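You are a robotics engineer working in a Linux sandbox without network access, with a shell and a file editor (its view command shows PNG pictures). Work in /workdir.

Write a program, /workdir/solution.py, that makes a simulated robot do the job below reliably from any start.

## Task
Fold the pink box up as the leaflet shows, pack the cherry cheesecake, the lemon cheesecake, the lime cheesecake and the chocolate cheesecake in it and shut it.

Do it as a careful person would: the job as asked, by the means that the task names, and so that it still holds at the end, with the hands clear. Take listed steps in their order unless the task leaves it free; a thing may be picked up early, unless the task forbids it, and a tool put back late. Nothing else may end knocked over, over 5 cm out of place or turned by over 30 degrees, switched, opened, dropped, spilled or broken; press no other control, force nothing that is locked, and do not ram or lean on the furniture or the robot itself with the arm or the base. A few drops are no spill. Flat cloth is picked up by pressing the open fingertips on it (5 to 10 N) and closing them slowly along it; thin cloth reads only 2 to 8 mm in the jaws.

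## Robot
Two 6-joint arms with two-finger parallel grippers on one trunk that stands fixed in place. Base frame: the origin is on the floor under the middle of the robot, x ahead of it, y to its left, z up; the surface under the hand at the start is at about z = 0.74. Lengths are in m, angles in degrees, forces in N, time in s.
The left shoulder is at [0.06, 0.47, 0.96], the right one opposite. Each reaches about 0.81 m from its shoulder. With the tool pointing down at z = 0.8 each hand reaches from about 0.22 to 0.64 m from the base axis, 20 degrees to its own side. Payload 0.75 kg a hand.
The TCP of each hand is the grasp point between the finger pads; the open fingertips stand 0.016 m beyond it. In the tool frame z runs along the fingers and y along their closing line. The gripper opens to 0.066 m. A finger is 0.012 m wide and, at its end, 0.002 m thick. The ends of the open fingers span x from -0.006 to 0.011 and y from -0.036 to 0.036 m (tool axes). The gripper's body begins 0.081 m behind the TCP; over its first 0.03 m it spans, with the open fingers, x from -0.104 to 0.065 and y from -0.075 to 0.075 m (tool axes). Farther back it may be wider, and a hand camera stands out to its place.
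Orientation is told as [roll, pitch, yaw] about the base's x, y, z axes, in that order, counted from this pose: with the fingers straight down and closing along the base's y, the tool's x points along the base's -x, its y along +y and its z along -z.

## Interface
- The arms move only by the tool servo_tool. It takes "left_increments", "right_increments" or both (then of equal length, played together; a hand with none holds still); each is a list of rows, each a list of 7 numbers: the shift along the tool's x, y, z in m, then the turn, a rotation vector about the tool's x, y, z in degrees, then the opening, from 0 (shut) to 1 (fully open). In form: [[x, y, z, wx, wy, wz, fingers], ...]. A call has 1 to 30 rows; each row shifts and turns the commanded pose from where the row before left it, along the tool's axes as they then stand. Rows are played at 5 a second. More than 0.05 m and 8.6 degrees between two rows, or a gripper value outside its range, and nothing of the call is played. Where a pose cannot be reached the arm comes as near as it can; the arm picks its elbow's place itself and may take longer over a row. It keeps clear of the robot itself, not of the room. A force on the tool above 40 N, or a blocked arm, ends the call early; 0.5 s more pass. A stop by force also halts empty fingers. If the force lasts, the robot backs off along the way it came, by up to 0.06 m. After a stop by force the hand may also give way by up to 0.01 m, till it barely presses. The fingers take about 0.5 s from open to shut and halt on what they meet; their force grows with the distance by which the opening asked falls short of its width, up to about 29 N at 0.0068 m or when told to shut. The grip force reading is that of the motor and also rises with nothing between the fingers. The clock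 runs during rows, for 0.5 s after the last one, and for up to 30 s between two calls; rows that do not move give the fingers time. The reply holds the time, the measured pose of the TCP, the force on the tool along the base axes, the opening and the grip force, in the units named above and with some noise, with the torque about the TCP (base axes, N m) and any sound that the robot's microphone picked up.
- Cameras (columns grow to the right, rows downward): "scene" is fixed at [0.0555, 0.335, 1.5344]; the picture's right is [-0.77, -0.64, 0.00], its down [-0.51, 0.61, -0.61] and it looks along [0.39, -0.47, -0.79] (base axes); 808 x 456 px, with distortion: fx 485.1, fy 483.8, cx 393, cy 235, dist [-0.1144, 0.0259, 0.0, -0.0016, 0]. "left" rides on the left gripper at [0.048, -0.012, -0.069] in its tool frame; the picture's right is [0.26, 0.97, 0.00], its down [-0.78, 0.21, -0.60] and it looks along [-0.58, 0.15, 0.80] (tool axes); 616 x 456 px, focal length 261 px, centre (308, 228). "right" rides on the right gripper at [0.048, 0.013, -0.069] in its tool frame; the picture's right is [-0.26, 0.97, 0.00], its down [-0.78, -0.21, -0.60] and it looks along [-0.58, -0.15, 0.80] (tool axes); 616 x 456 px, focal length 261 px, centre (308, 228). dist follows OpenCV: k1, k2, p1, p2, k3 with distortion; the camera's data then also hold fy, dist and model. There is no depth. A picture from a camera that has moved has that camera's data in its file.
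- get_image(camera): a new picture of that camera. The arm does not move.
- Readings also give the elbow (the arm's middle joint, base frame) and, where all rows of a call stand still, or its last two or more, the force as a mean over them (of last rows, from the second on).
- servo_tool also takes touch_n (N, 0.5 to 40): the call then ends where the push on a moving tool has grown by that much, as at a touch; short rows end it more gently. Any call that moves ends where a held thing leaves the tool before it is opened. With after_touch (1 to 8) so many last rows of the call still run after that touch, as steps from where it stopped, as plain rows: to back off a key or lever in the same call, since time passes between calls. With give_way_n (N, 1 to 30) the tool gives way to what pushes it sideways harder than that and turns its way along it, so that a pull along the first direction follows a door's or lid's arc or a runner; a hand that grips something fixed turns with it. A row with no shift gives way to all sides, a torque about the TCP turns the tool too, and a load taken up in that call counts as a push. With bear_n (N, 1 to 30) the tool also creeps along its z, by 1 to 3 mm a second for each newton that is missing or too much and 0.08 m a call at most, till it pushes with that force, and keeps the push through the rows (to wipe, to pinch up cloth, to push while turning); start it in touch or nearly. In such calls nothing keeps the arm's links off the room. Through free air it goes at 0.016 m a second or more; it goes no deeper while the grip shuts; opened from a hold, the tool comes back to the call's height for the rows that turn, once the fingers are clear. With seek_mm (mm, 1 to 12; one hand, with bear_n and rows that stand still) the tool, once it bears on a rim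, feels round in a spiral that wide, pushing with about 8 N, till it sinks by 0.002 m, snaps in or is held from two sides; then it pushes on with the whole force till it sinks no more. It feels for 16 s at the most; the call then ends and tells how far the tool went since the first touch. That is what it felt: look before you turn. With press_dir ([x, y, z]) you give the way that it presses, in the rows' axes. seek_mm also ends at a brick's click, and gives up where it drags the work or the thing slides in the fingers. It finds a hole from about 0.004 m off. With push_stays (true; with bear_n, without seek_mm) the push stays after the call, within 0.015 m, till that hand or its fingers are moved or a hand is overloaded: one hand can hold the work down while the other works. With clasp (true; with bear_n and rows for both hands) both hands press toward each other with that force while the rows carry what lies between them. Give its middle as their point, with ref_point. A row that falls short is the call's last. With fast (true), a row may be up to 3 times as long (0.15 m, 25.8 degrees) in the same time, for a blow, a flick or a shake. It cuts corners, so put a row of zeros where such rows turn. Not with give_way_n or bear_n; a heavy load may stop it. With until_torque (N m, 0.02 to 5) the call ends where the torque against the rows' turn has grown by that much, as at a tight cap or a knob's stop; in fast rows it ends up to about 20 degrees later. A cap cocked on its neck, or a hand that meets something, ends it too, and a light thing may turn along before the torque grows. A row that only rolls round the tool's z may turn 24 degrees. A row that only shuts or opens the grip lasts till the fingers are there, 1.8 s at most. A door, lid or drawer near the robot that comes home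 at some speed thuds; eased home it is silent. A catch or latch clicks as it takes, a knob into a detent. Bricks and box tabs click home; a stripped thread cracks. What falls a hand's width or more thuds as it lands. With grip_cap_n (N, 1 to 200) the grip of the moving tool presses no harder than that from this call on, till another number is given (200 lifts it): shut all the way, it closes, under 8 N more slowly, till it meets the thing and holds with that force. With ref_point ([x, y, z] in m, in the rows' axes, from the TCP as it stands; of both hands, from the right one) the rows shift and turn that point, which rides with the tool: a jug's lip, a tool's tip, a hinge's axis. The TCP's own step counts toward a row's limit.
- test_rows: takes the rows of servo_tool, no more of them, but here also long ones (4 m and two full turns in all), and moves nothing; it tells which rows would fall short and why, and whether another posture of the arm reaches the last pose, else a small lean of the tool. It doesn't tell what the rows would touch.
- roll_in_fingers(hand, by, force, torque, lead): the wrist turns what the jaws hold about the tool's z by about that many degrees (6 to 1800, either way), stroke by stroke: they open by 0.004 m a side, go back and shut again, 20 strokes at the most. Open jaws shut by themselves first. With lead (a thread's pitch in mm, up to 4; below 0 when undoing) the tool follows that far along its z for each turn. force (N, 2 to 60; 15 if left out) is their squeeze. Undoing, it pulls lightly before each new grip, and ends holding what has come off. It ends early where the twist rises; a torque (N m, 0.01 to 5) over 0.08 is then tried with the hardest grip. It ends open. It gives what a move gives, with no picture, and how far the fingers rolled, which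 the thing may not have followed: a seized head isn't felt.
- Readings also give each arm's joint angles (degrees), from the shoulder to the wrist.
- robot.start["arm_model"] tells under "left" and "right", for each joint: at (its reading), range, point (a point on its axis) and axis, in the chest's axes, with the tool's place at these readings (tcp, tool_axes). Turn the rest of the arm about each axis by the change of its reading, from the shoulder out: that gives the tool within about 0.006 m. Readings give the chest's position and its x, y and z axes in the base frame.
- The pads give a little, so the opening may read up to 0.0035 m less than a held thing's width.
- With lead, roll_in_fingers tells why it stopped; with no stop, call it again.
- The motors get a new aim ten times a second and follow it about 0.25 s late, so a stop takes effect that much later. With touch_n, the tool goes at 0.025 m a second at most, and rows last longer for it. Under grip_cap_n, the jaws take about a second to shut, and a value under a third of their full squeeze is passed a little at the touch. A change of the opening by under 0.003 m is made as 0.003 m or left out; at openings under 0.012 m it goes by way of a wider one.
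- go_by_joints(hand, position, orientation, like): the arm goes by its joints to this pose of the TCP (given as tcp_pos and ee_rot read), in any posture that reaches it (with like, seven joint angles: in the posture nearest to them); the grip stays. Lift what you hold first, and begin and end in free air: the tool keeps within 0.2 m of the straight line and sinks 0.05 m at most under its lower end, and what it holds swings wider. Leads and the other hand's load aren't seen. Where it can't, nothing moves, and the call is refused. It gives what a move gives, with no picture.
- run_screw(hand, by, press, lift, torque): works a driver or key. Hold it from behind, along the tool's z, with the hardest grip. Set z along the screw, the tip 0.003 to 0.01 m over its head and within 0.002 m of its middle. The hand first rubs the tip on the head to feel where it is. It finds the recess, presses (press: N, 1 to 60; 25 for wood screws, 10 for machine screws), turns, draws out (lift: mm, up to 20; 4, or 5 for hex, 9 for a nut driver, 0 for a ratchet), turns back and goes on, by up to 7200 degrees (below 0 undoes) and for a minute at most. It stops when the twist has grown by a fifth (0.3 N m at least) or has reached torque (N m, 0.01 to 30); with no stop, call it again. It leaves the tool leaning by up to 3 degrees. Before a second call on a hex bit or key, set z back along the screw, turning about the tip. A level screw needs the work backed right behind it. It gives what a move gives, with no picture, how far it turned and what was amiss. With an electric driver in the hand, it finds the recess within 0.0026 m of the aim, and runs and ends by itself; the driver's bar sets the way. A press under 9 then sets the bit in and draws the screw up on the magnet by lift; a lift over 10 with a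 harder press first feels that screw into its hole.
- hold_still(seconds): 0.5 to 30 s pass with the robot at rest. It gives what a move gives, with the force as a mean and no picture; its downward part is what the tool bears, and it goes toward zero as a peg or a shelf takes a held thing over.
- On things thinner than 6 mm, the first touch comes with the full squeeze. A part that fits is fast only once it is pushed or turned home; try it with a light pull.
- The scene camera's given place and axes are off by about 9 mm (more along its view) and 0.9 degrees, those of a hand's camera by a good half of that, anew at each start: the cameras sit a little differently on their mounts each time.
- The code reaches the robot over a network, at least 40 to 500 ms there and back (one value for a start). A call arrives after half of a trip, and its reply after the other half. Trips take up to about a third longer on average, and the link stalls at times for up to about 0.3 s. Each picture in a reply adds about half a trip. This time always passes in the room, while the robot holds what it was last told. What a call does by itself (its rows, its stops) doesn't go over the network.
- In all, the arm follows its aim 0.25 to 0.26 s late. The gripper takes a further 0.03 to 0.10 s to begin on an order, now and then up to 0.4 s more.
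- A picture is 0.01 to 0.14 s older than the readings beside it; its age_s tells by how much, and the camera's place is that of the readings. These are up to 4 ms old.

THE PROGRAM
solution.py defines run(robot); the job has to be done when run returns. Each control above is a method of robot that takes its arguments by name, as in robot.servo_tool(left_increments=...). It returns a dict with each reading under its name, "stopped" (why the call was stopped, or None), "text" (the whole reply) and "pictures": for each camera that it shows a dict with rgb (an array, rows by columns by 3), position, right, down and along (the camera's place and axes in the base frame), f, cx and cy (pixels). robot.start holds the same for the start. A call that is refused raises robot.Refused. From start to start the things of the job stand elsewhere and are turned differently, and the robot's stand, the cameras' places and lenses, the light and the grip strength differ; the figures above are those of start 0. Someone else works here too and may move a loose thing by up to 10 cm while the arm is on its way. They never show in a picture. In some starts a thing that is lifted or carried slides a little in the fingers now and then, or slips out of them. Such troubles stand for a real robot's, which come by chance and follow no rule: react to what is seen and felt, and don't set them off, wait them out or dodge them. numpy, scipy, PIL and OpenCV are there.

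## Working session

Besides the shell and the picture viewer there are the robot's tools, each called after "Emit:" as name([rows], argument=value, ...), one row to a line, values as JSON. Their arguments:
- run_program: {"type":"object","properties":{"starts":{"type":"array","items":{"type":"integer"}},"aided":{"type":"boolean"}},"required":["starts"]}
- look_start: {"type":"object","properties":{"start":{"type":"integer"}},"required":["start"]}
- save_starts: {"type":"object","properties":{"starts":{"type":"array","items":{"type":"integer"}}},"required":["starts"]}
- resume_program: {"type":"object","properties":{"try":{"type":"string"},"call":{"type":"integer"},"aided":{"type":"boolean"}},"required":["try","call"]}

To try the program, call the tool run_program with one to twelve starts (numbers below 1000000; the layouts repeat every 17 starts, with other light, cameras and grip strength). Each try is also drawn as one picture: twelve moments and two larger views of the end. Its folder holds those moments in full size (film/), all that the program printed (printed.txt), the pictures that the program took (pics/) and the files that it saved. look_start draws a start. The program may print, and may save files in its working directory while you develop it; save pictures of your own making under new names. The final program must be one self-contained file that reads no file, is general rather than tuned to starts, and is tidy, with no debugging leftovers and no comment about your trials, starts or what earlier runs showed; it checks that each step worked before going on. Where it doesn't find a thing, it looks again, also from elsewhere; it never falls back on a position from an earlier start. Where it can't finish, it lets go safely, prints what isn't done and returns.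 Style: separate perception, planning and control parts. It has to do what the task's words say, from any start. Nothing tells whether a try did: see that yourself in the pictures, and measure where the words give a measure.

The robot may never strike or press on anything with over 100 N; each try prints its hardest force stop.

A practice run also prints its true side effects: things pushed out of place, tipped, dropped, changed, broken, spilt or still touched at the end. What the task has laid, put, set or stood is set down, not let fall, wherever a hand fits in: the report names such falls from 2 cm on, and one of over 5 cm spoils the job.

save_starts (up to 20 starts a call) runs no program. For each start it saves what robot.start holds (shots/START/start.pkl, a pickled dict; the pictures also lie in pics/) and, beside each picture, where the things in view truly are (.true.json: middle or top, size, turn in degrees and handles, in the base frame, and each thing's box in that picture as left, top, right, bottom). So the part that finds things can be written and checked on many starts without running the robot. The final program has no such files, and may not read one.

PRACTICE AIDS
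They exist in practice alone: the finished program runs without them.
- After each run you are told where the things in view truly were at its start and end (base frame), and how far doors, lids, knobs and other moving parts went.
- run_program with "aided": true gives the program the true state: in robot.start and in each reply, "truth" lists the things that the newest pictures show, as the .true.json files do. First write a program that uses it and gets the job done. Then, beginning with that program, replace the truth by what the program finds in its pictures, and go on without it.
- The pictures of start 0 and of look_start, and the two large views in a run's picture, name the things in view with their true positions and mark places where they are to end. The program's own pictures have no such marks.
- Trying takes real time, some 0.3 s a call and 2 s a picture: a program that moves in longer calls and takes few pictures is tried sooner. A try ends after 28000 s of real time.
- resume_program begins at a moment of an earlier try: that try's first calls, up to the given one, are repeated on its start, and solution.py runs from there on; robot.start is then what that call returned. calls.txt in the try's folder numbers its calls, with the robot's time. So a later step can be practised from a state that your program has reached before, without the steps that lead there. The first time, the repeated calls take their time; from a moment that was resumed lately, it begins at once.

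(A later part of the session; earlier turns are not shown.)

View /workdir/tmp/m1.png

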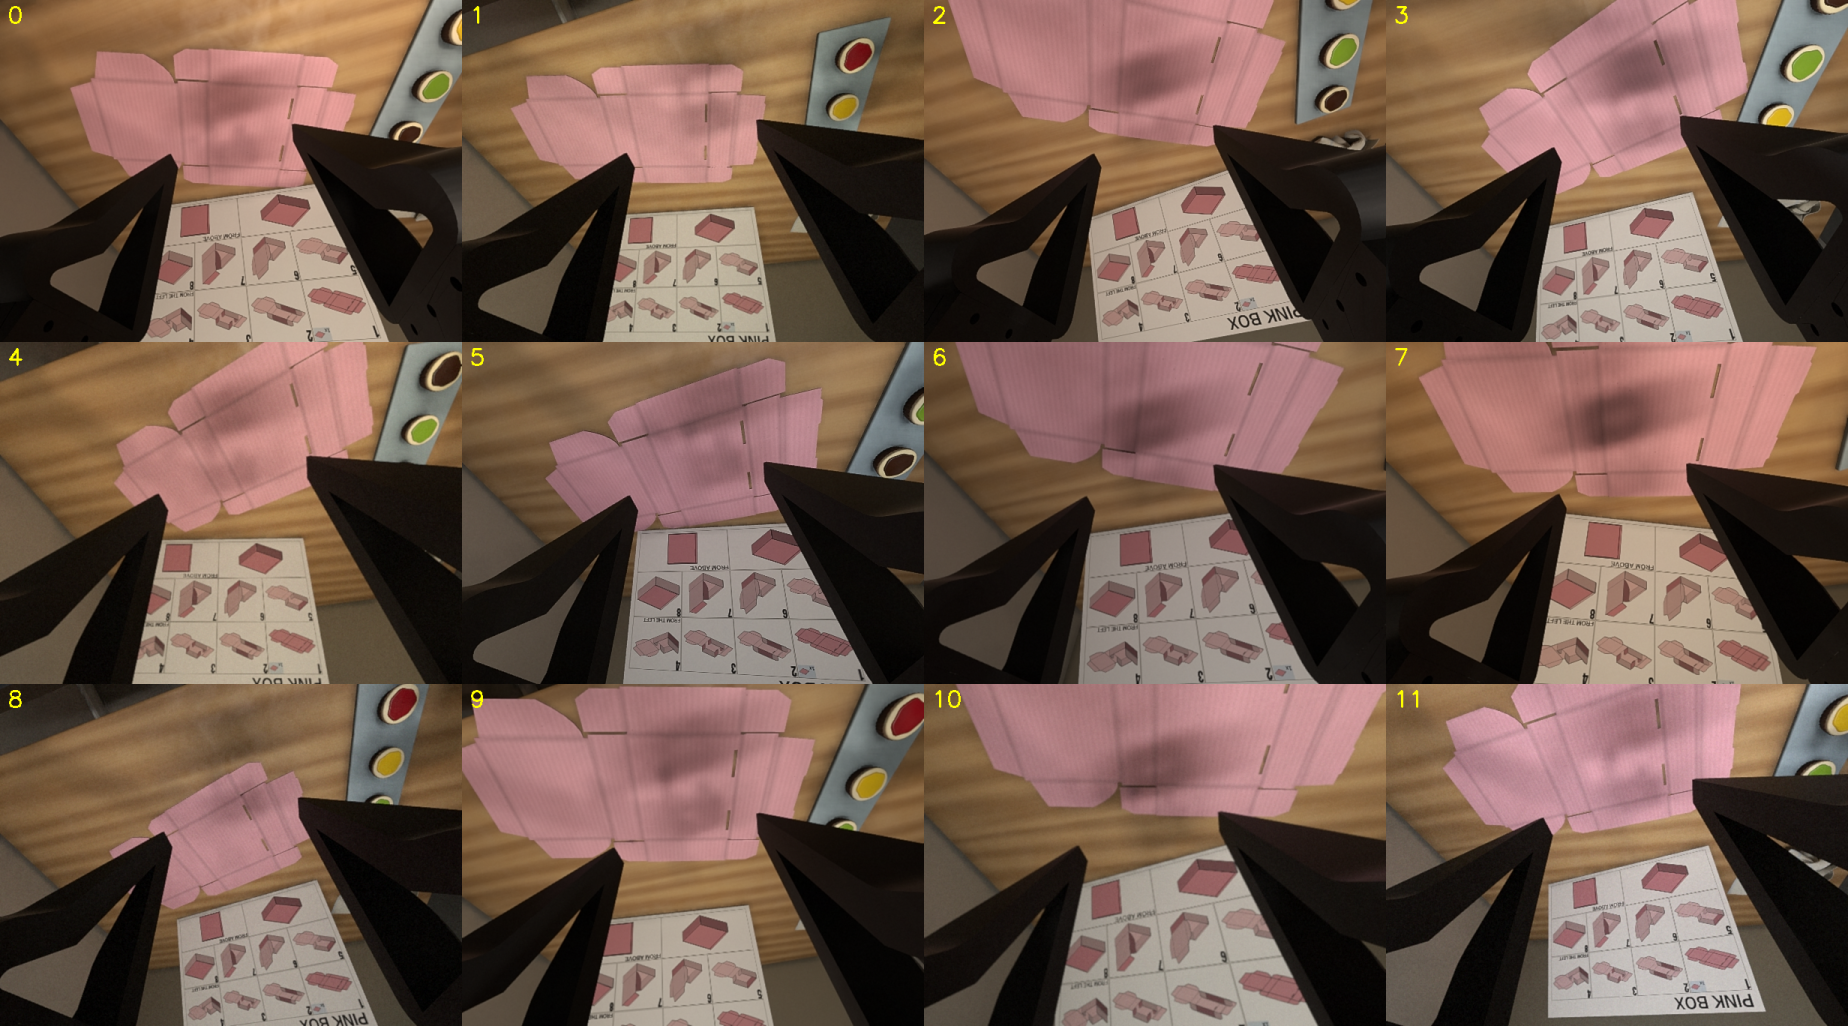

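```bash
cd /workdir; python3 -c "import mujoco; print(mujoco.__version__)"; python3 - <<'E'
import importlib.metadata as m
print(sorted((d.metadata['Name'],d.version) for d in m.distributions()))
E
cat > solution.py <<'E'
import numpy as np, pickle
from scipy.spatial.transform import Rotation as Rot
R0=np.diag([-1.,1.,-1.])
def rpy2R(rpy): return Rot.from_euler('xyz',rpy,degrees=True).as_matrix()@R0
def run(robot):
    st=robot.start
    print([k for k in dir(robot) if not k.startswith('_')])
    cmd={h:(np.array(st[h+'_tcp_pos']),rpy2R(st[h+'_ee_rot'])) for h in('left','right')}
    log=[]
    def go(h,p,R,g=1.0,show=False):
        p0,Ra=cmd[h]; p=np.array(p,float)
        rv=Rot.from_matrix(Ra.T@R).as_rotvec()
        n=int(max(np.linalg.norm(p-p0)/0.03,np.degrees(np.linalg.norm(rv))/7,1))+1
        rows=[];Rc=Ra
        for i in range(n):
            rows.append(list(Rc.T@(p-p0)/n)+list(np.degrees(rv)/n)+[g]); Rc=Rc@Rot.from_rotvec(rv/n).as_matrix()
        rows+= [[0,0,0,0,0,0,g]]*2
        r=robot.servo_tool(**{h+'_increments':[[float(x) for x in q] for q in rows]})
        cmd[h]=(p,R)
        print('cmd',p,'->',r[h+'_tcp_pos'],r[h+'_ee_rot'],r['stopped'],list(r['pictures']))
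        if show: print(r['text']); print({k:v for k,v in r.items() if k not in('text','pictures')})
        return r
    def pic(c):
        r=robot.get_image(camera=c); log.append(r); return r
    go('left',[0.3,0.35,1.0],rpy2R([0,0,0]),show=True)
    go('right',[0.45,-0.2,0.97],rpy2R([0,-10,0])); r=pic('right'); print(r['text'])
    go('right',[0.53,-0.1,0.93],rpy2R([0,-25,0])); pic('right')
    go('right',[0.53,-0.2,0.93],rpy2R([0,-25,0])); pic('right')
    go('right',[0.53,-0.28,0.93],rpy2R([0,-25,0])); pic('right')
    go('right',[0.55,-0.1,0.88],rpy2R([0,-40,0])); pic('right')
    go('right',[0.55,-0.2,0.88],rpy2R([0,-40,0])); pic('right')
    go('right',[0.55,-0.28,0.88],rpy2R([0,-40,0])); pic('right')
    go('right',[0.45,-0.2,0.97],rpy2R([0,0,0])); pic('right')
    go('right',[0.45,-0.2,0.95],rpy2R([0,20,0])); pic('right')
    go('right',[0.42,-0.1,0.85],rpy2R([0,20,0])); pic('right')
    go('right',[0.38,-0.35,0.85],rpy2R([0,20,0])); pic('right'); pic('scene')
    pickle.dump(log,open('log.pkl','wb'))
E
```

```text
3.10.0
[('PyOpenGL', '3.1.10'), ('absl-py', '2.2.2'), ('etils', '1.12.0'), ('fsspec', '2024.12.0'), ('glfw', '2.10.0'), ('importlib_resources', '6.4.4'), ('mujoco', '3.10.0'), ('numpy', '2.3.5'), ('opencv-python-headless', '4.12.0.88'), ('pillow', '12.3.0'), ('scipy', '1.16.1'), ('typing_extensions', '4.15.0'), ('zipp', '3.21.0')]
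```

Emit:
run_program(starts=[0], aided=true)

```text
start 0: the program ran to its end; ended at 36 s after 24 calls; force stops 0; side effects: none; picture: runs/002_start0/film.png
truly, at the start (base frame, m): pink box middle [0.458, -0.188, 0.741], turned 162.0 degrees; cherry cheesecake middle [0.305, 0.167, 0.762], turned -110.0 degrees; pink box inside top [0.457, -0.19, 0.743], turned 162.0 degrees; lemon cheesecake middle [0.381, 0.141, 0.762], turned -60.0 degrees; lime cheesecake middle [0.456, 0.114, 0.762], turned -10.0 degrees; chocolate cheesecake middle [0.532, 0.087, 0.762], turned 40.0 degrees; cake board middle [0.418, 0.127, 0.745], turned -110.0 degrees; pink box right side middle [0.357, -0.155, 0.741], turned to -0.0 degrees (shut 90.0, open 0.0); pink box right back ear middle [0.325, -0.253, 0.741], turned to 0.0 degrees (shut 90.0, open 0.0); pink box back wall middle [0.425, -0.287, 0.741], turned to -0.0 degrees (shut 90.0, open 0.0); pink box right front ear middle [0.39, -0.055, 0.741], turned to -0.0 degrees (shut 90.0, open 0.0); pink box front wall middle [0.491, -0.09, 0.741], turned to -0.0 degrees (shut 90.0, open 0.0); pink box inner wall middle [0.508, -0.037, 0.741], turned to 0.0 degrees (shut 90.0, open 0.0); pink box right lid wing middle [0.302, -0.353, 0.741], turned to 0.0 degrees (shut 90.0, open 0.0); pink box wall top middle [0.499, -0.063, 0.741], turned to -0.0 degrees (shut 90.0, open 0.0); pink box lid middle [0.394, -0.38, 0.741], turned to 0.0 degrees (shut 90.0, open 0.0)
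truly, at the end (base frame, m): pink box middle [0.458, -0.188, 0.741], turned 162.0 degrees; cherry cheesecake middle [0.305, 0.167, 0.762], turned -110.0 degrees; pink box inside top [0.457, -0.19, 0.743], turned 162.0 degrees; lemon cheesecake middle [0.381, 0.141, 0.762], turned -60.0 degrees; lime cheesecake middle [0.456, 0.114, 0.762], turned -10.0 degrees; chocolate cheesecake middle [0.532, 0.087, 0.762], turned 40.0 degrees; pink box lid middle [0.394, -0.38, 0.741], turned to 0.0 degrees (shut 90.0, open 0.0); pink box back wall middle [0.425, -0.287, 0.741], turned to -0.0 degrees (shut 90.0, open 0.0); pink box right lid wing middle [0.302, -0.353, 0.741], turned to 0.0 degrees (shut 90.0, open 0.0); pink box right back ear middle [0.325, -0.253, 0.741], turned to 0.0 degrees (shut 90.0, open 0.0); pink box left lid wing middle [0.484, -0.413, 0.741], turned to 0.0 degrees (shut 90.0, open 0.0); pink box lid flap middle [0.365, -0.469, 0.741], turned to 0.0 degrees (shut 90.0, open 0.0); pink box left back ear middle [0.526, -0.319, 0.741], turned to 0.0 degrees (shut 90.0, open 0.0); pink box right side middle [0.357, -0.155, 0.741], turned to -0.0 degrees (shut 90.0, open 0.0); pink box left side middle [0.559, -0.221, 0.741], turned to -0.0 degrees (shut 90.0, open 0.0); pink box front wall middle [0.491, -0.09, 0.741], turned to -0.0 degrees (shut 90.0, open 0.0)
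truly, parts that move: pink box right side turns from 90 (shut) to 0 (open) degrees: -0 at the start, -0 to -0 on the way, -0 at the end; pink box right back ear turns from 90 (shut) to 0 (open) degrees: 0 at the start, 0 to 0 on the way, 0 at the end; pink box back wall turns from 90 (shut) to 0 (open) degrees: -0 at the start, -0 to -0 on the way, -0 at the end; pink box right front ear turns from 90 (shut) to 0 (open) degrees: -0 at the start, -0 to -0 on the way, -0 at the end; pink box front wall turns from 90 (shut) to 0 (open) degrees: -0 at the start, -0 to -0 on the way, -0 at the end; pink box inner wall turns from 90 (shut) to 0 (open) degrees: 0 at the start, 0 to 0 on the way, 0 at the end; pink box right lid wing turns from 90 (shut) to 0 (open) degrees: 0 at the start, 0 to 0 on the way, 0 at the end; pink box wall top turns from 90 (shut) to 0 (open) degrees: -0 at the start, -0 to -0 on the way, -0 at the end
'now': 0.0, 'shut_open': [90.0, 0.0]}, {'name': 'pink box back wall', 'centre': [0.425, -0.287, 0.741], 'moves': 'turns', 'axis': [-0.95, 0.31, 0.0], 'pivot': [0.433, -0.263, 0.741], 'now': -0.0, 'shut_open': [90.0, 0.0]}, {'name': 'pink box right front ear', 'centre': [0.39, -0.055, 0.741], 'handles': [[0.402, -0.035, 0.741]], 'moves': 'turns', 'axis': [0.95, -0.31, 0.0], 'pivot': [0.38, -0.083, 0.741], 'now': -0.0, 'shut_open': [90.0, 0.0]}, {'name': 'pink box front wall', 'centre': [0.491, -0.09, 0.741], 'moves': 'turns', 'axis': [0.95, -0.31, 0.0], 'pivot': [0.483, -0.113, 0.741], 'now': -0.0, 'shut_open': [90.0, 0.0]}, {'name': 'pink box right lid wing', 'centre': [0.302, -0.353, 0.741], 'handles': [[0.285, -0.359, 0.741]], 'moves': 'turns', 'axis': [0.31, 0.95, 0.0], 'pivot': [0.321, -0.356, 0.741], 'now': 0.0, 'shut_open': [90.0, 0.0]}, {'name':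 'pink box wall top', 'centre': [0.499, -0.063, 0.741], 'moves': 'turns', 'axis': [0.95, -0.31, 0.0], 'pivot': [0.498, -0.066, 0.741], 'now': -0.0, 'shut_open': [90.0, 0.0]}, {'name': 'pink box lid', 'centre': [0.394, -0.38, 0.741], 'moves': 'turns', 'axis': [-0.95, 0.31, 0.0], 'pivot': [0.418, -0.31, 0.741], 'now': 0.0, 'shut_open': [90.0, 0.0]}, {'name': 'pink box left side', 'centre': [0.559, -0.221, 0.741], 'moves': 'turns', 'axis': [-0.31, -0.95, 0.0], 'pivot': [0.535, -0.214, 0.741], 'now': -0.0, 'shut_open': [90.0, 0.0]}, {'name': 'pink box left back ear', 'centre': [0.526, -0.319, 0.741], 'handles': [[0.51, -0.336, 0.741]], 'moves': 'turns', 'axis': [-0.95, 0.31, 0.0], 'pivot': [0.535, -0.294, 0.741], 'now': 0.0, 'shut_open': [90.0, 0.0]}]}
cmd [ 0.45 -0.2   0.97] -> [0.4493, -0.1974, 0.9765] [0.7, -10.2, -0.3] None []
taken
cmd [ 0.53 -0.1   0.93] -> [0.5277, -0.1032, 0.9321] [0.1, -24.6, -0.1] None []
cmd [ 0.53 -0.2   0.93] -> [0.5291, -0.1992, 0.917] [-0.7, -23.5, 0.2] None []
cmd [ 0.53 -0.28  0.93] -> [0.5274, -0.2792, 0.9192] [-0.2, -23.5, 0.1] None []
cmd [ 0.55 -0.1   0.88] -> [0.5499, -0.101, 0.881] [0.5, -39.9, -0.3] None []
cmd [ 0.55 -0.2   0.88] -> [0.548, -0.1993, 0.8645] [-0.5, -38.7, 0.1] None []
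cmd [ 0.55 -0.28  0.88] -> [0.5485, -0.2789, 0.8684] [-0.3, -38.7, -0.1] None []
cmd [ 0.45 -0.2   0.97] -> [0.4485, -0.2028, 0.9732] [0.0, -0.3, -0.1] None []
cmd [ 0.45 -0.2   0.95] -> [0.449, -0.2004, 0.9515] [0.2, 19.8, -0.1] None []
cmd [ 0.42 -0.1   0.85] -> [0.4223, -0.1025, 0.8527] [-0.1, 20.1, -0.1] None []
cmd [ 0.38 -0.35  0.85] -> [0.38, -0.3464, 0.8432] [0.2, 21.2, -0.1] None []
```

```bash
cd /workdir; ls -R runs/002_start0 | head -60; head -c 2500 runs/002_start0/printed.txt; echo; head -c 2000 runs/002_start0/calls.txt
```

```text
runs/002_start0:
calls.txt
film
film.png
log.pkl
pics
printed.txt
solution.py

runs/002_start0/film:
00_0s.png
01_5s.png
02_5s.png
03_11s.png
04_17s.png
05_22s.png
06_22s.png
07_28s.png
08_35s.png
09_36s.png
10_36s.png
11_36s.png

runs/002_start0/pics:
000_left.json
000_left.png
000_right.json
000_right.png
000_scene.json
000_scene.png
003_right.json
003_right.png
006_right.json
006_right.png
009_right.json
009_right.png
011_right.json
011_right.png
014_right.json
014_right.png
016_right.json
016_right.png
019_right.json
019_right.png
021_right.json
021_right.png
024_right.json
024_right.png
026_right.json
026_right.png
029_right.json
029_right.png
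030_scene.json
030_scene.png
['Refused', 'start']
cmd [0.3  0.35 1.  ] -> [0.304, 0.3491, 1.0] [-0.3, 0.2, -0.1] None []
t: 2.6
left_tcp_pos: [0.304, 0.3491, 1.0]
left_ee_rot: [-0.3, 0.2, -0.1]
left_force: [4.3, -2.3, 0.7]
left_mean force: [3.4, -2.08, -0.08]
left_wrist_torque: [-0.02, -0.12, 0.02]
left_grip_width: 0.066
left_grip_force: 0.0
left_joint angles: [26.1, -15.0, 0.0, 117.7, 0.4, 77.5, 25.8]
left_elbow: [0.0422, 0.4789, 1.265]
right_tcp_pos: [0.3736, -0.1889, 1.0223]
right_ee_rot: [-0.5, 0.5, 0.1]
right_force: [-1.3, -1.0, -0.4]
right_mean force: [-0.97, -0.47, -0.86]
right_wrist_torque: [0.1, -0.06, 0.01]
right_grip_width: 0.066
right_grip_force: 0.0
right_joint angles: [41.9, 12.7, 0.0, 80.7, 0.0, 87.3, 41.8]
right_elbow: [0.1519, -0.387, 1.24]
left joints allow a turn about the tool's z of: [200.0, -150.0]
chest position: [-0.0001, -0.0001, 0.9601]
chest axes: [[1.0, 0.0, 0.0], [0.0, 1.0, 0.0], [0.0, 0.0, 1.0]]
{'stopped': None, 't': 2.6, 'left_tcp_pos': [0.304, 0.3491, 1.0], 'left_ee_rot': [-0.3, 0.2, -0.1], 'left_force': [4.3, -2.3, 0.7], 'left_mean force': [3.4, -2.08, -0.08], 'left_wrist_torque': [-0.02, -0.12, 0.02], 'left_grip_width': 0.066, 'left_grip_force': 0.0, 'left_joint angles': [26.1, -15.0, 0.0, 117.7, 0.4, 77.5, 25.8], 'left_elbow': [0.0422, 0.4789, 1.265], 'right_tcp_pos': [0.3736, -0.1889, 1.0223], 'right_ee_rot': [-0.5, 0.5, 0.1], 'right_force': [-1.3, -1.0, -0.4], 'right_mean force': [-0.97, -0.47, -0.86], 'right_wrist_torque': [0.1, -0.06, 0.01], 'right_grip_width': 0.066, 'right_grip_force': 0.0, 'right_joint angles': [41.9, 12.7, 0.0, 80.7, 0.0, 87.3, 41.8], 'right_elbow': [0.1519, -0.387, 1.24], "left joints allow a turn about the tool's z of": [200.0, -150.0], 'chest position': [-0.0001, -0.0001, 0.9601], 'chest axes': [[1.0, 0.0, 0.0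], [0.0, 1.0, 0.0], [0.0, 0.0, 1.0]], 'truth': [{'name': 'pink box', 'centre': [0.458, -0.188, 0.741], 'size': [0.163, 0.158, 0.003], 'yaw': 162.0, 'tilt': 0, 'foot_top_z': [0.74, 0.743]}, {'name': 'cherry cheesecake', 'centre': [0.305, 0.167, 0.762], 'size': [0.048, 0.048, 0.024], 'yaw': -110.0, 'tilt': 0, 'foot_top_z': [0.75, 0.774]}, {'name': 'pink box inside', 'top': [0.457, -0.19, 0.743], 'size': [0.136, 0.121], 'yaw': 162.0}, {'name': 'lemon cheesecake', 'centre': [0.381, 0.141, 0.762], 'size': [0.048, 0.048, 0.024], 'yaw': -60.0, 'tilt': 0, 'foot_top_z': [0.75, 0.774]}, {'name': 'lime cheesecake', 'centre': [0.456, 0.114, 0.762], 'size': [0.048, 0.048, 0.024], 'yaw': -10.0, 'tilt': 0, 'foot_top_z': [0.75, 0.77
1 2.6 s servo_tool
2 4.8 s servo_tool
3 5.2 s get_image
4 7.8 s servo_tool
5 8.3 s get_image
6 10.6 s servo_tool
7 11.1 s get_image
8 13.3 s servo_tool
9 13.7 s get_image
10 16.7 s servo_tool
11 17.1 s get_image
12 19.5 s servo_tool
13 19.9 s get_image
14 22.1 s servo_tool
15 22.6 s get_image
16 25.4 s servo_tool
17 25.8 s get_image
18 27.9 s servo_tool
19 28.4 s get_image
20 31.0 s servo_tool
21 31.4 s get_image
22 34.8 s servo_tool
23 35.2 s get_image
24 35.9 s get_image
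```

View /workdir/runs/002_start0/film.png

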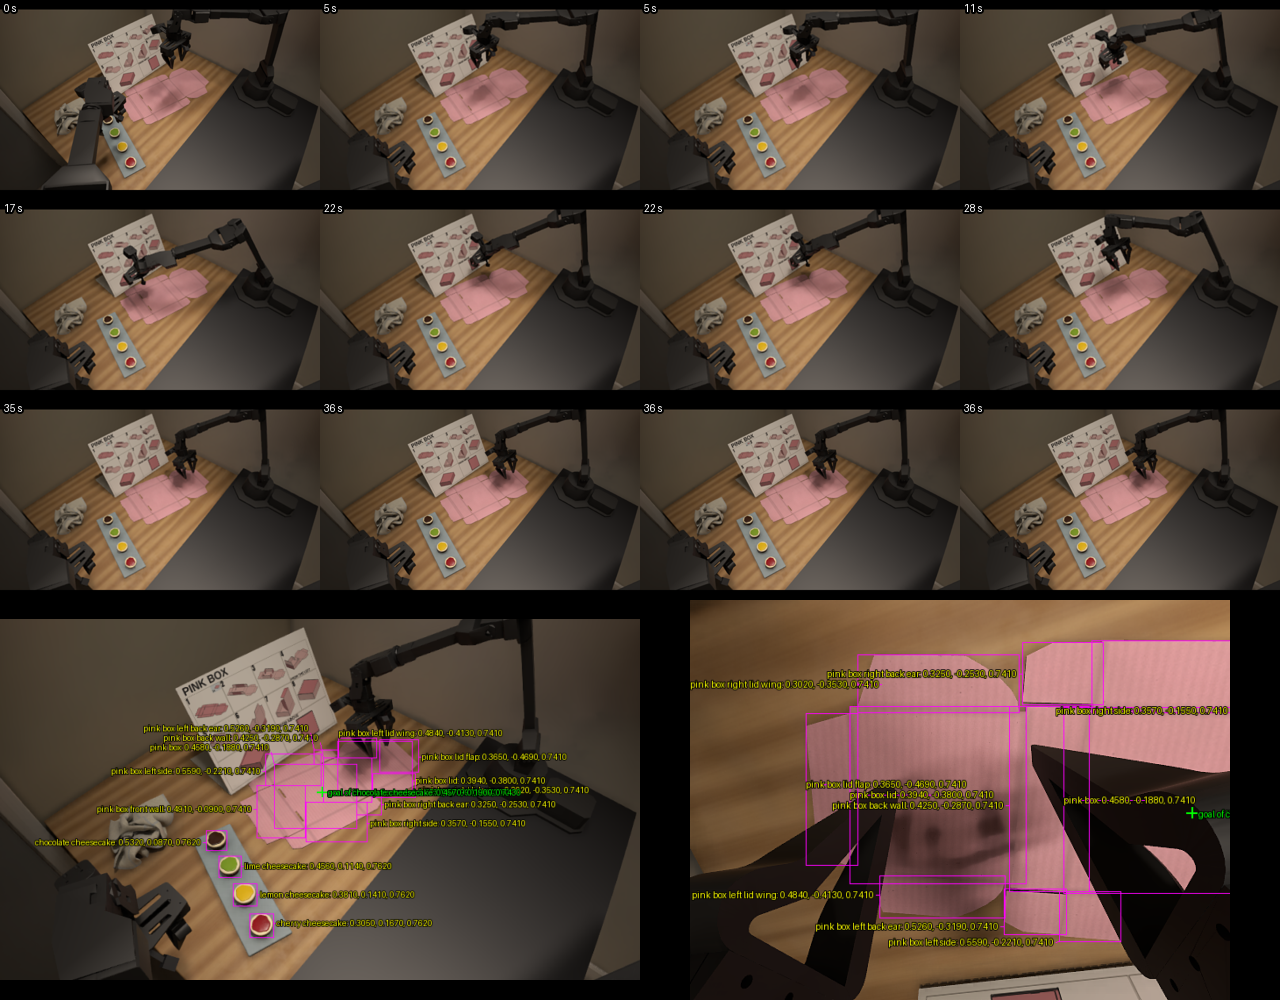

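```bash
cd /workdir; python3 -c "
import cv2,numpy as np
ims=[cv2.imread(f'runs/002_start0/pics/{n:03d}_right.png')[::-1,::-1] for n in (6,9,11,14,16,19)]
cv2.imwrite('tmp/m1.png',np.vstack([np.hstack(ims[i*3:i*3+3]) for i in range(2)]))
"
```

```text
(no output)
```

View /workdir/tmp/m1.png

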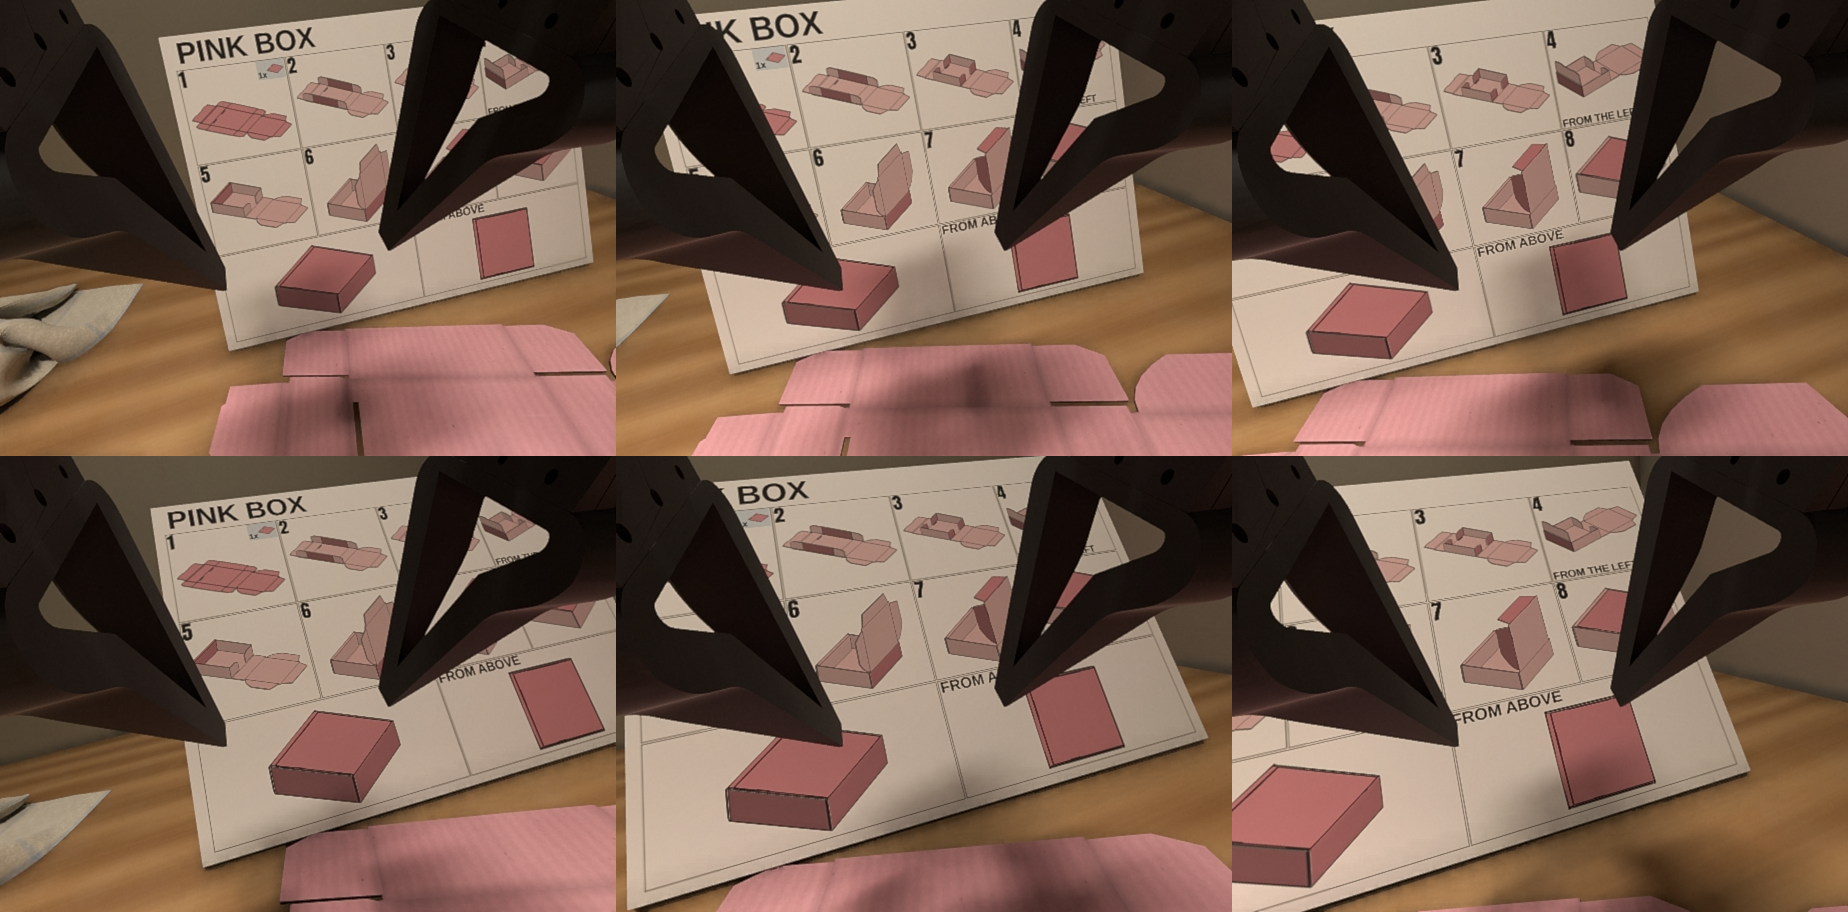

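```bash
cd /workdir; python3 -c "
import cv2,numpy as np
def c(n,x,y,w=120,h=110):
    im=cv2.imread(f'runs/002_start0/pics/{n:03d}_right.png')[::-1,::-1]
    return cv2.resize(im[y-h//2:y+h//2,x-w//2:x+w//2],None,fx=4,fy=4,interpolation=cv2.INTER_CUBIC)
ims=[c(14,232,120),c(16,224,90),c(19,248,90),c(19,358,75),c(14,250,205),c(16,245,185),c(19,275,185),c(19,370,160)]
cv2.imwrite('tmp/m1.png',np.vstack([np.hstack(ims[i*4:i*4+4]) for i in range(2)]))
ims=[cv2.imread(f'runs/002_start0/pics/{n:03d}_right.png') for n in (21,24,26,29)]
cv2.imwrite('tmp/m2.png',cv2.resize(np.vstack([np.hstack(ims[i*2:i*2+2]) for i in range(2)]),None,fx=1.5,fy=1.5,interpolation=cv2.INTER_CUBIC))
"
```

```text
(no output)
```

View /workdir/tmp/m1.png

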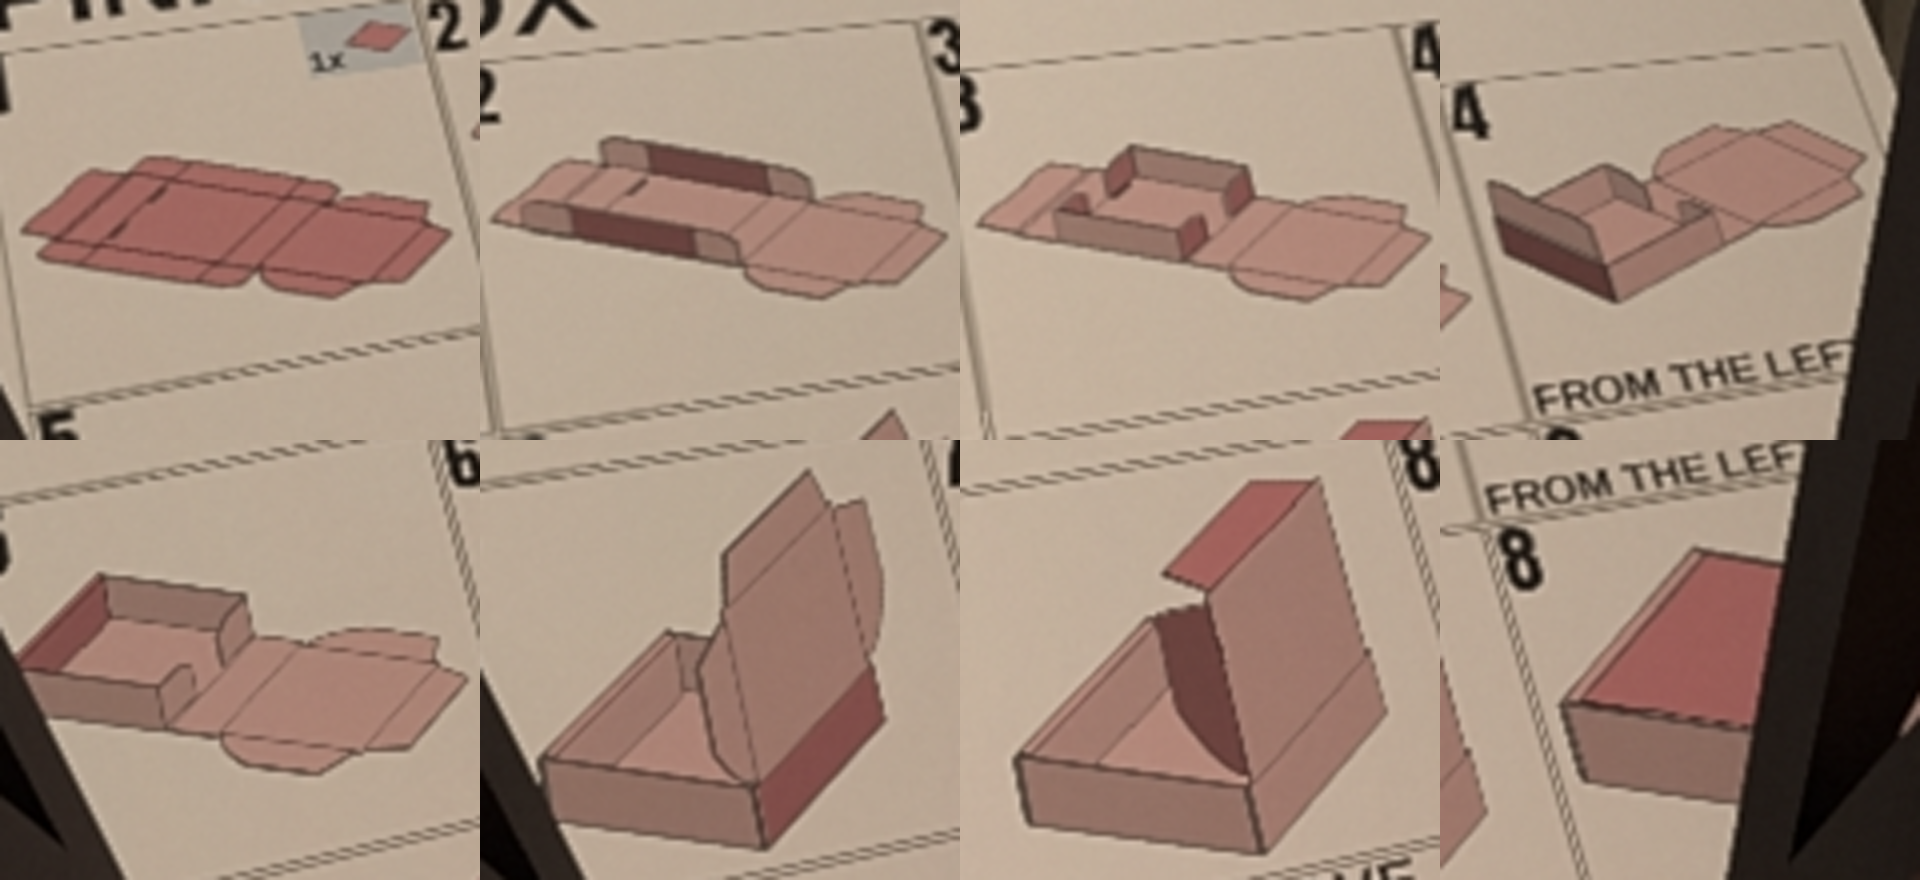

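View /workdir/tmp/m2.png

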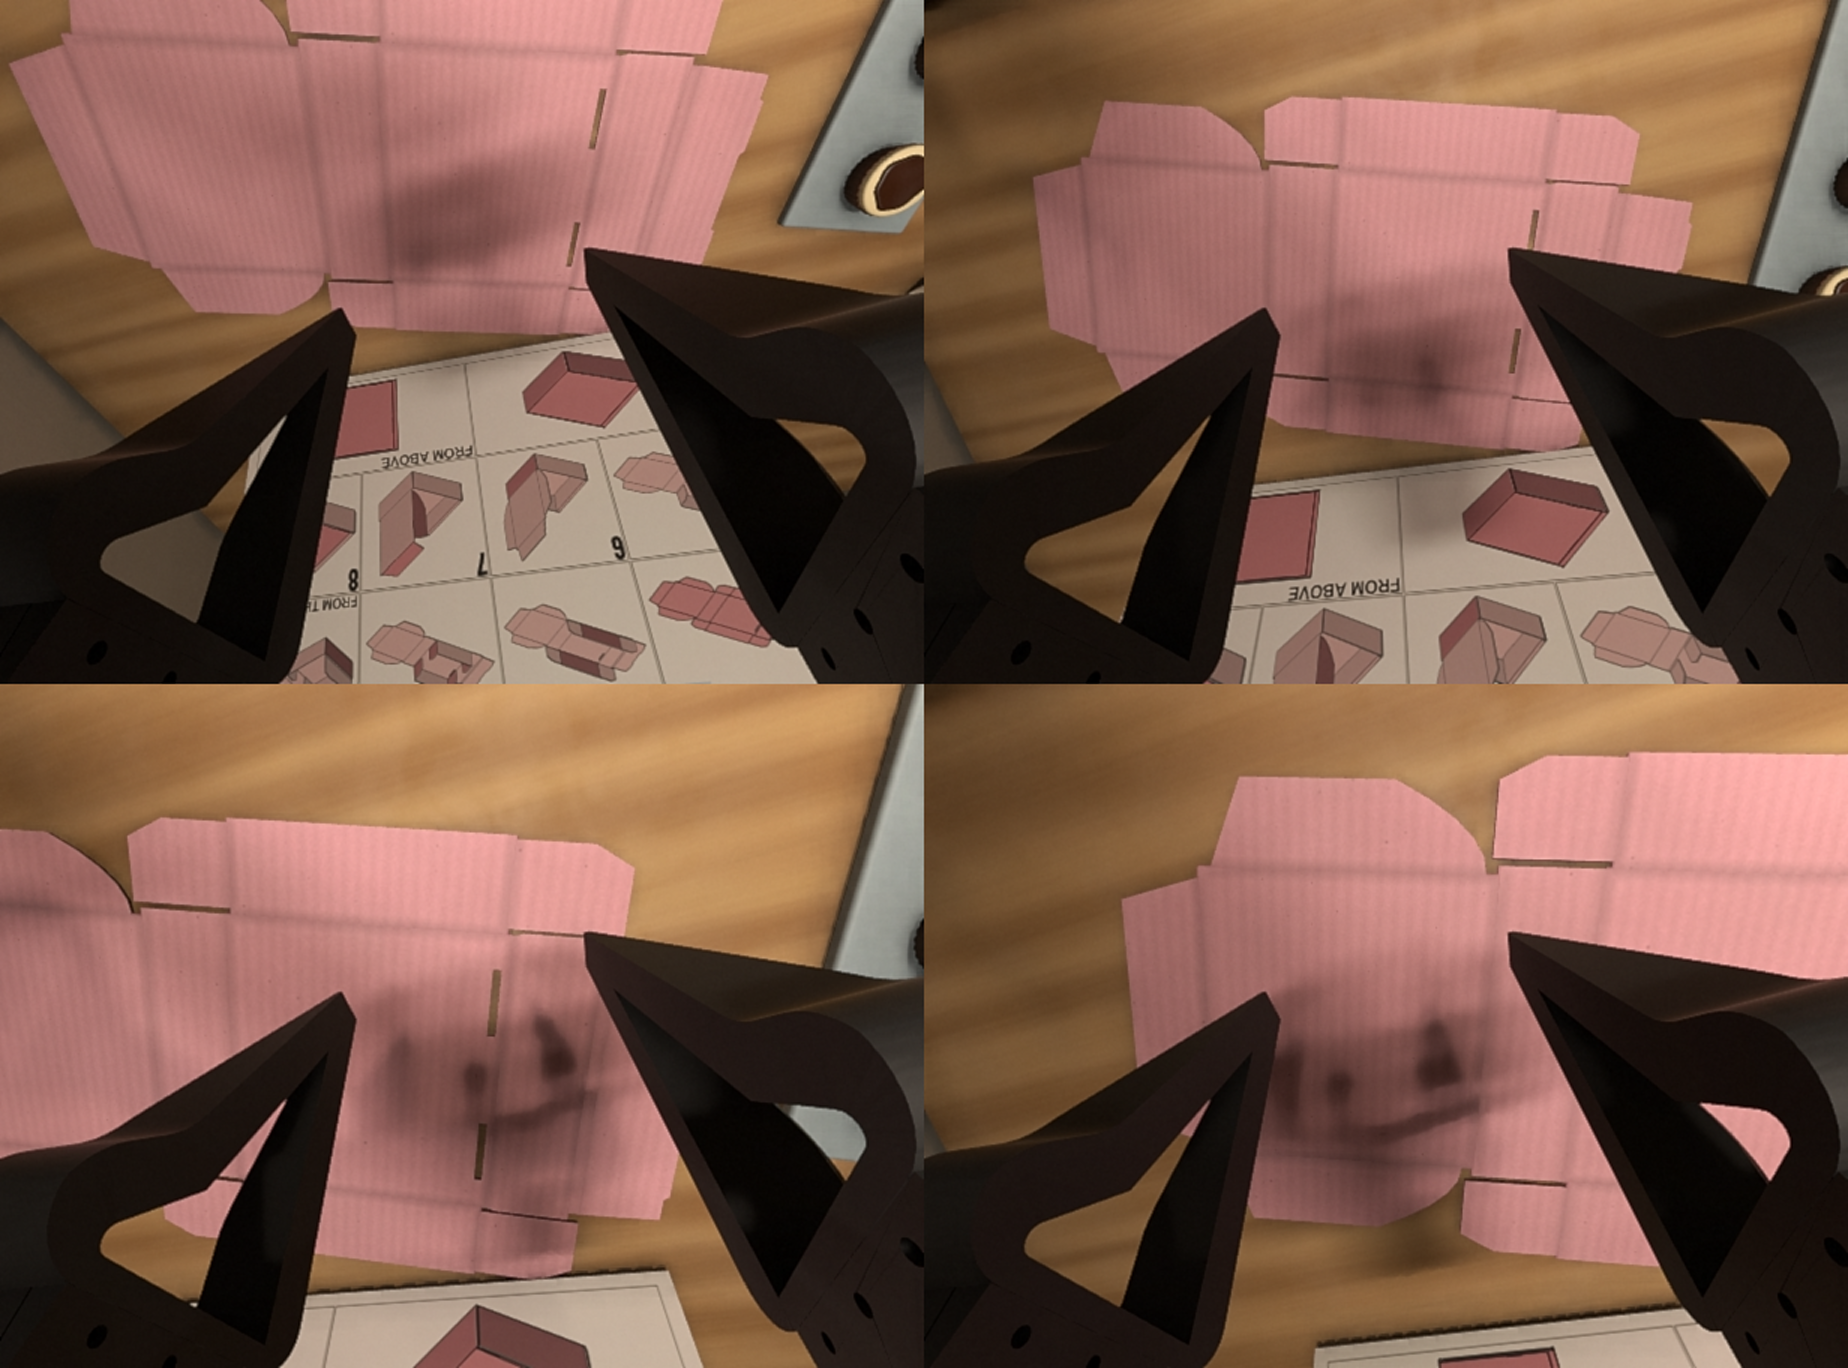

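```bash
cd /workdir; cat > tmp/geo.py <<'E'
import json,glob,numpy as np,pickle
from scipy.optimize import least_squares
obs=[]
for s in range(17):
    th={}
    for c in ['scene','left','right']:
        for t in json.load(open(f'shots/{s}/pics/000_{c}.true.json'))['things']: th[t['name']]=t
    o={}
    for n,t in th.items():
        if not n.startswith('pink box'): continue
        for k in('centre','pivot','top'):
            if k in t:o[n+':'+k]=t[k]
        if 'handles' in t:o[n+':h']=t['handles'][0]
    obs.append((th['pink box']['centre'],th['pink box']['yaw'],o))
keys=sorted({k for _,_,o in obs for k in o})
def res(x):
    P=x[:51].reshape(17,3);M=x[51:].reshape(-1,2);r=[]
    for i,(c,y,o) in enumerate(obs):
        a=P[i,2];R=np.array([[np.cos(a),-np.sin(a)],[np.sin(a),np.cos(a)]])
        for k,v in o.items(): r+=list(P[i,:2]+R@M[keys.index(k)]-v[:2])
        r.append((a-np.radians(y))*0.05)
    r+=list(M[keys.index('pink box:centre')]*10)
    return np.array(r)
x0=np.r_[np.array([[c[0],c[1],np.radians(y)] for c,y,_ in obs]).ravel(),np.zeros(2*len(keys))]
s=least_squares(res,x0)
print(np.std(s.fun))
for k,m in zip(keys,s.x[51:].reshape(-1,2)):
    z=[o[k][2] for _,_,o in obs if k in o]
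    print(k,np.round(m*1000,1),len(z),np.round(np.mean(z),4))
np.save('tmp/poses.npy',s.x[:51].reshape(17,3))
print(s.x[:3],np.degrees(s.x[2]))
for s in (5,16):
  for t in json.load(open(f'shots/{s}/pics/000_scene.true.json'))['things']: 
    if t['name'] in('pink box','cheesecloth','cake board','lime cheesecake'):print(t)
E
python3 tmp/geo.py
```

```text
0.0002669596791821438
pink box back wall:centre [-1.000e-01  1.039e+02] 17 0.7411
pink box back wall:pivot [-0.1 79. ] 17 0.741
pink box front wall:centre [-1.000e-01 -1.038e+02] 17 0.7411
pink box front wall:pivot [ -0.1 -79. ] 17 0.7411
pink box inner wall:centre [ 1.000e-01 -1.593e+02] 13 0.741
pink box inner wall:h [-1.000e-01 -1.754e+02] 13 0.741
pink box inner wall:pivot [-1.000e-01 -1.348e+02] 13 0.741
pink box inside:top [-0.1  1.7] 17 0.743
pink box left back ear:centre [-106.   103.3] 6 0.741
pink box left back ear:h [-96.1 124.3] 6 0.741
pink box left back ear:pivot [-106.8   75.7] 6 0.741
pink box left front ear:centre [-106.  -104.9] 13 0.7411
pink box left front ear:h [ -96.2 -127.8] 13 0.7411
pink box left front ear:pivot [-106.7  -75.7] 13 0.7411
pink box left lid wing:centre [-96.1 205.2] 2 0.741
pink box left lid wing:h [-110.1  216.9] 2 0.741
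pink box left lid wing:pivot [-77.2 202.5] 2 0.741
pink box left side:centre [-1.062e+02 -1.000e-01] 15 0.7411
pink box left side:pivot [-81.7   0.1] 15 0.7411
pink box lid:centre [1.000e-01 2.022e+02] 6 0.741
pink box lid:pivot [-1.000e-01  1.282e+02] 6 0.741
pink box right back ear:centre [105.8 103.2] 17 0.741
pink box right back ear:h [101.8 124.3] 17 0.741
pink box right back ear:pivot [106.6  75.8] 17 0.741
pink box right front ear:centre [ 105.9 -104.9] 15 0.7411
pink box right front ear:h [ 101.6 -127.7] 15 0.7411
pink box right front ear:pivot [106.8 -75.6] 15 0.7411
pink box right lid wing:centre [ 95.8 205.5] 6 0.741
pink box right lid wing:h [109.9 216.6] 6 0.741
pink box right lid wing:pivot [ 77.  202.4] 6 0.741
pink box right side:centre [106.  -0.] 17 0.7411
pink box right side:pivot [81.4  0. ] 17 0.7411
pink box wall top:centre [  -0.  -131.6] 15 0.741
pink box wall top:pivot [  -0.  -128.2] 15 0.741
pink box:centre [ 0. -0.] 17 0.7411
[ 0.45779745 -0.18810484  2.82132169] 161.64982547240282
{'name': 'pink box', 'centre': [0.499, -0.268, 0.742], 'size': [0.163, 0.158, 0.003], 'yaw': -176.0, 'tilt': 0, 'foot_top_z': [0.74, 0.743], 'box': [341, 210, 427, 258]}
{'name': 'lime cheesecake', 'centre': [0.453, 0.034, 0.762], 'size': [0.048, 0.048, 0.024], 'yaw': 1.0, 'tilt': 0, 'foot_top_z': [0.75, 0.774], 'box': [342, 303, 368, 327]}
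{'name': 'cake board', 'centre': [0.413, 0.04, 0.745], 'size': [0.1, 0.32, 0.01], 'yaw': -99.0, 'tilt': 0, 'foot_top_z': [0.74, 0.75], 'box': [288, 286, 462, 378]}
{'name': 'pink box', 'centre': [0.397, -0.145, 0.741], 'size': [0.163, 0.158, 0.003], 'yaw': -174.0, 'tilt': 0, 'foot_top_z': [0.74, 0.743], 'box': [314, 209, 425, 288]}
{'name': 'lime cheesecake', 'centre': [0.45, 0.133, 0.762], 'size': [0.048, 0.048, 0.024], 'yaw': 13.0, 'tilt': 0, 'foot_top_z': [0.75, 0.774], 'box': [260, 355, 285, 381]}
{'name': 'cake board', 'centre': [0.41, 0.132, 0.745], 'size': [0.1, 0.32, 0.01], 'yaw': -87.0, 'tilt': 0, 'foot_top_z': [0.74, 0.75], 'box': [191, 324, 385, 413]}
{'name': 'cheesecloth', 'centre': [0.697, 0.195, 0.761], 'corners': [[0.622, 0.176, 0.755], [0.768, 0.074, 0.741], [0.787, 0.22, 0.749], [0.653, 0.29, 0.765]], 'top_z': 0.806, 'own_corners': [[0.671, 0.182, 0.742], [0.653, 0.29, 0.765], [0.717, 0.218, 0.806], [0.768, 0.074, 0.741]], 'lies_open': 0.23, 'box': [55, 288, 163, 422]}
```

```bash
cd /workdir; cat > tmp/rect.py <<'E'
import json,numpy as np,cv2
from scipy.optimize import least_squares
from scipy.spatial.transform import Rotation as Rot
# hand-picked correspondences: picture 024 (1.5x montage coordinates)
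im=cv2.imread('runs/002_start0/pics/024_right.png')
pts={(130.7,75.75):(1343,97),(130.7,-75.75):(1556,110),(81.5,79):(1338,168),(81.5,-79):(1546,182),(-81.5,79):(1328,380),(-81.5,-79):(1512,398),(77,276.2):(1081,157),(-77,276.2):(1098,351)}
P=np.array([[x/1000,y/1000,0] for x,y in pts]);U=(np.array(list(pts.values()),float)-[924,0]+.5)/1.5-.5
K=np.array([[261.1,0,307.5],[0,261.1,227.5],[0,0,1]])
ok,rv,tv=cv2.solvePnP(P,U,K,None)
print(cv2.projectPoints(P,rv,tv,K,None)[0][:,0]-U)
s=3.4
gx,gy=np.meshgrid(np.arange(-200*s,330*s)/s,np.arange(-140*s,140*s)/s)
G=np.stack([-gy,gx,gx*0],-1).reshape(-1,3)/1000
uv=cv2.projectPoints(G,rv,tv,K,None)[0].reshape(gx.shape+(2,)).astype(np.float32)
o=cv2.remap(im,uv[...,0],uv[...,1],cv2.INTER_CUBIC)
for v in range(-200,330,20):
    cv2.line(o,(int((v+200)*s),0),(int((v+200)*s),12),(255,255,255));cv2.putText(o,str(v),(int((v+200)*s)-12,25),0,.4,(255,255,255))
for v in range(-140,140,20):
    cv2.line(o,(0,int((v+140)*s)),(12,int((v+140)*s)),(255,255,255));cv2.putText(o,str(-v),(14,int((v+140)*s)+4),0,.4,(255,255,255))
cv2.imwrite('tmp/m1.png',o)
E
python3 tmp/rect.py
```

```text
[[-0.03456401 -0.09172462]
 [-0.14253805  0.41464727]
 [-1.96731087  0.97913702]
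 [ 1.80724715  1.91247448]
 [-1.8208573  -1.86114521]
 [ 2.235488   -2.04104274]
 [ 0.20799298  0.29356394]
 [-0.3462027  -0.05073698]]
```

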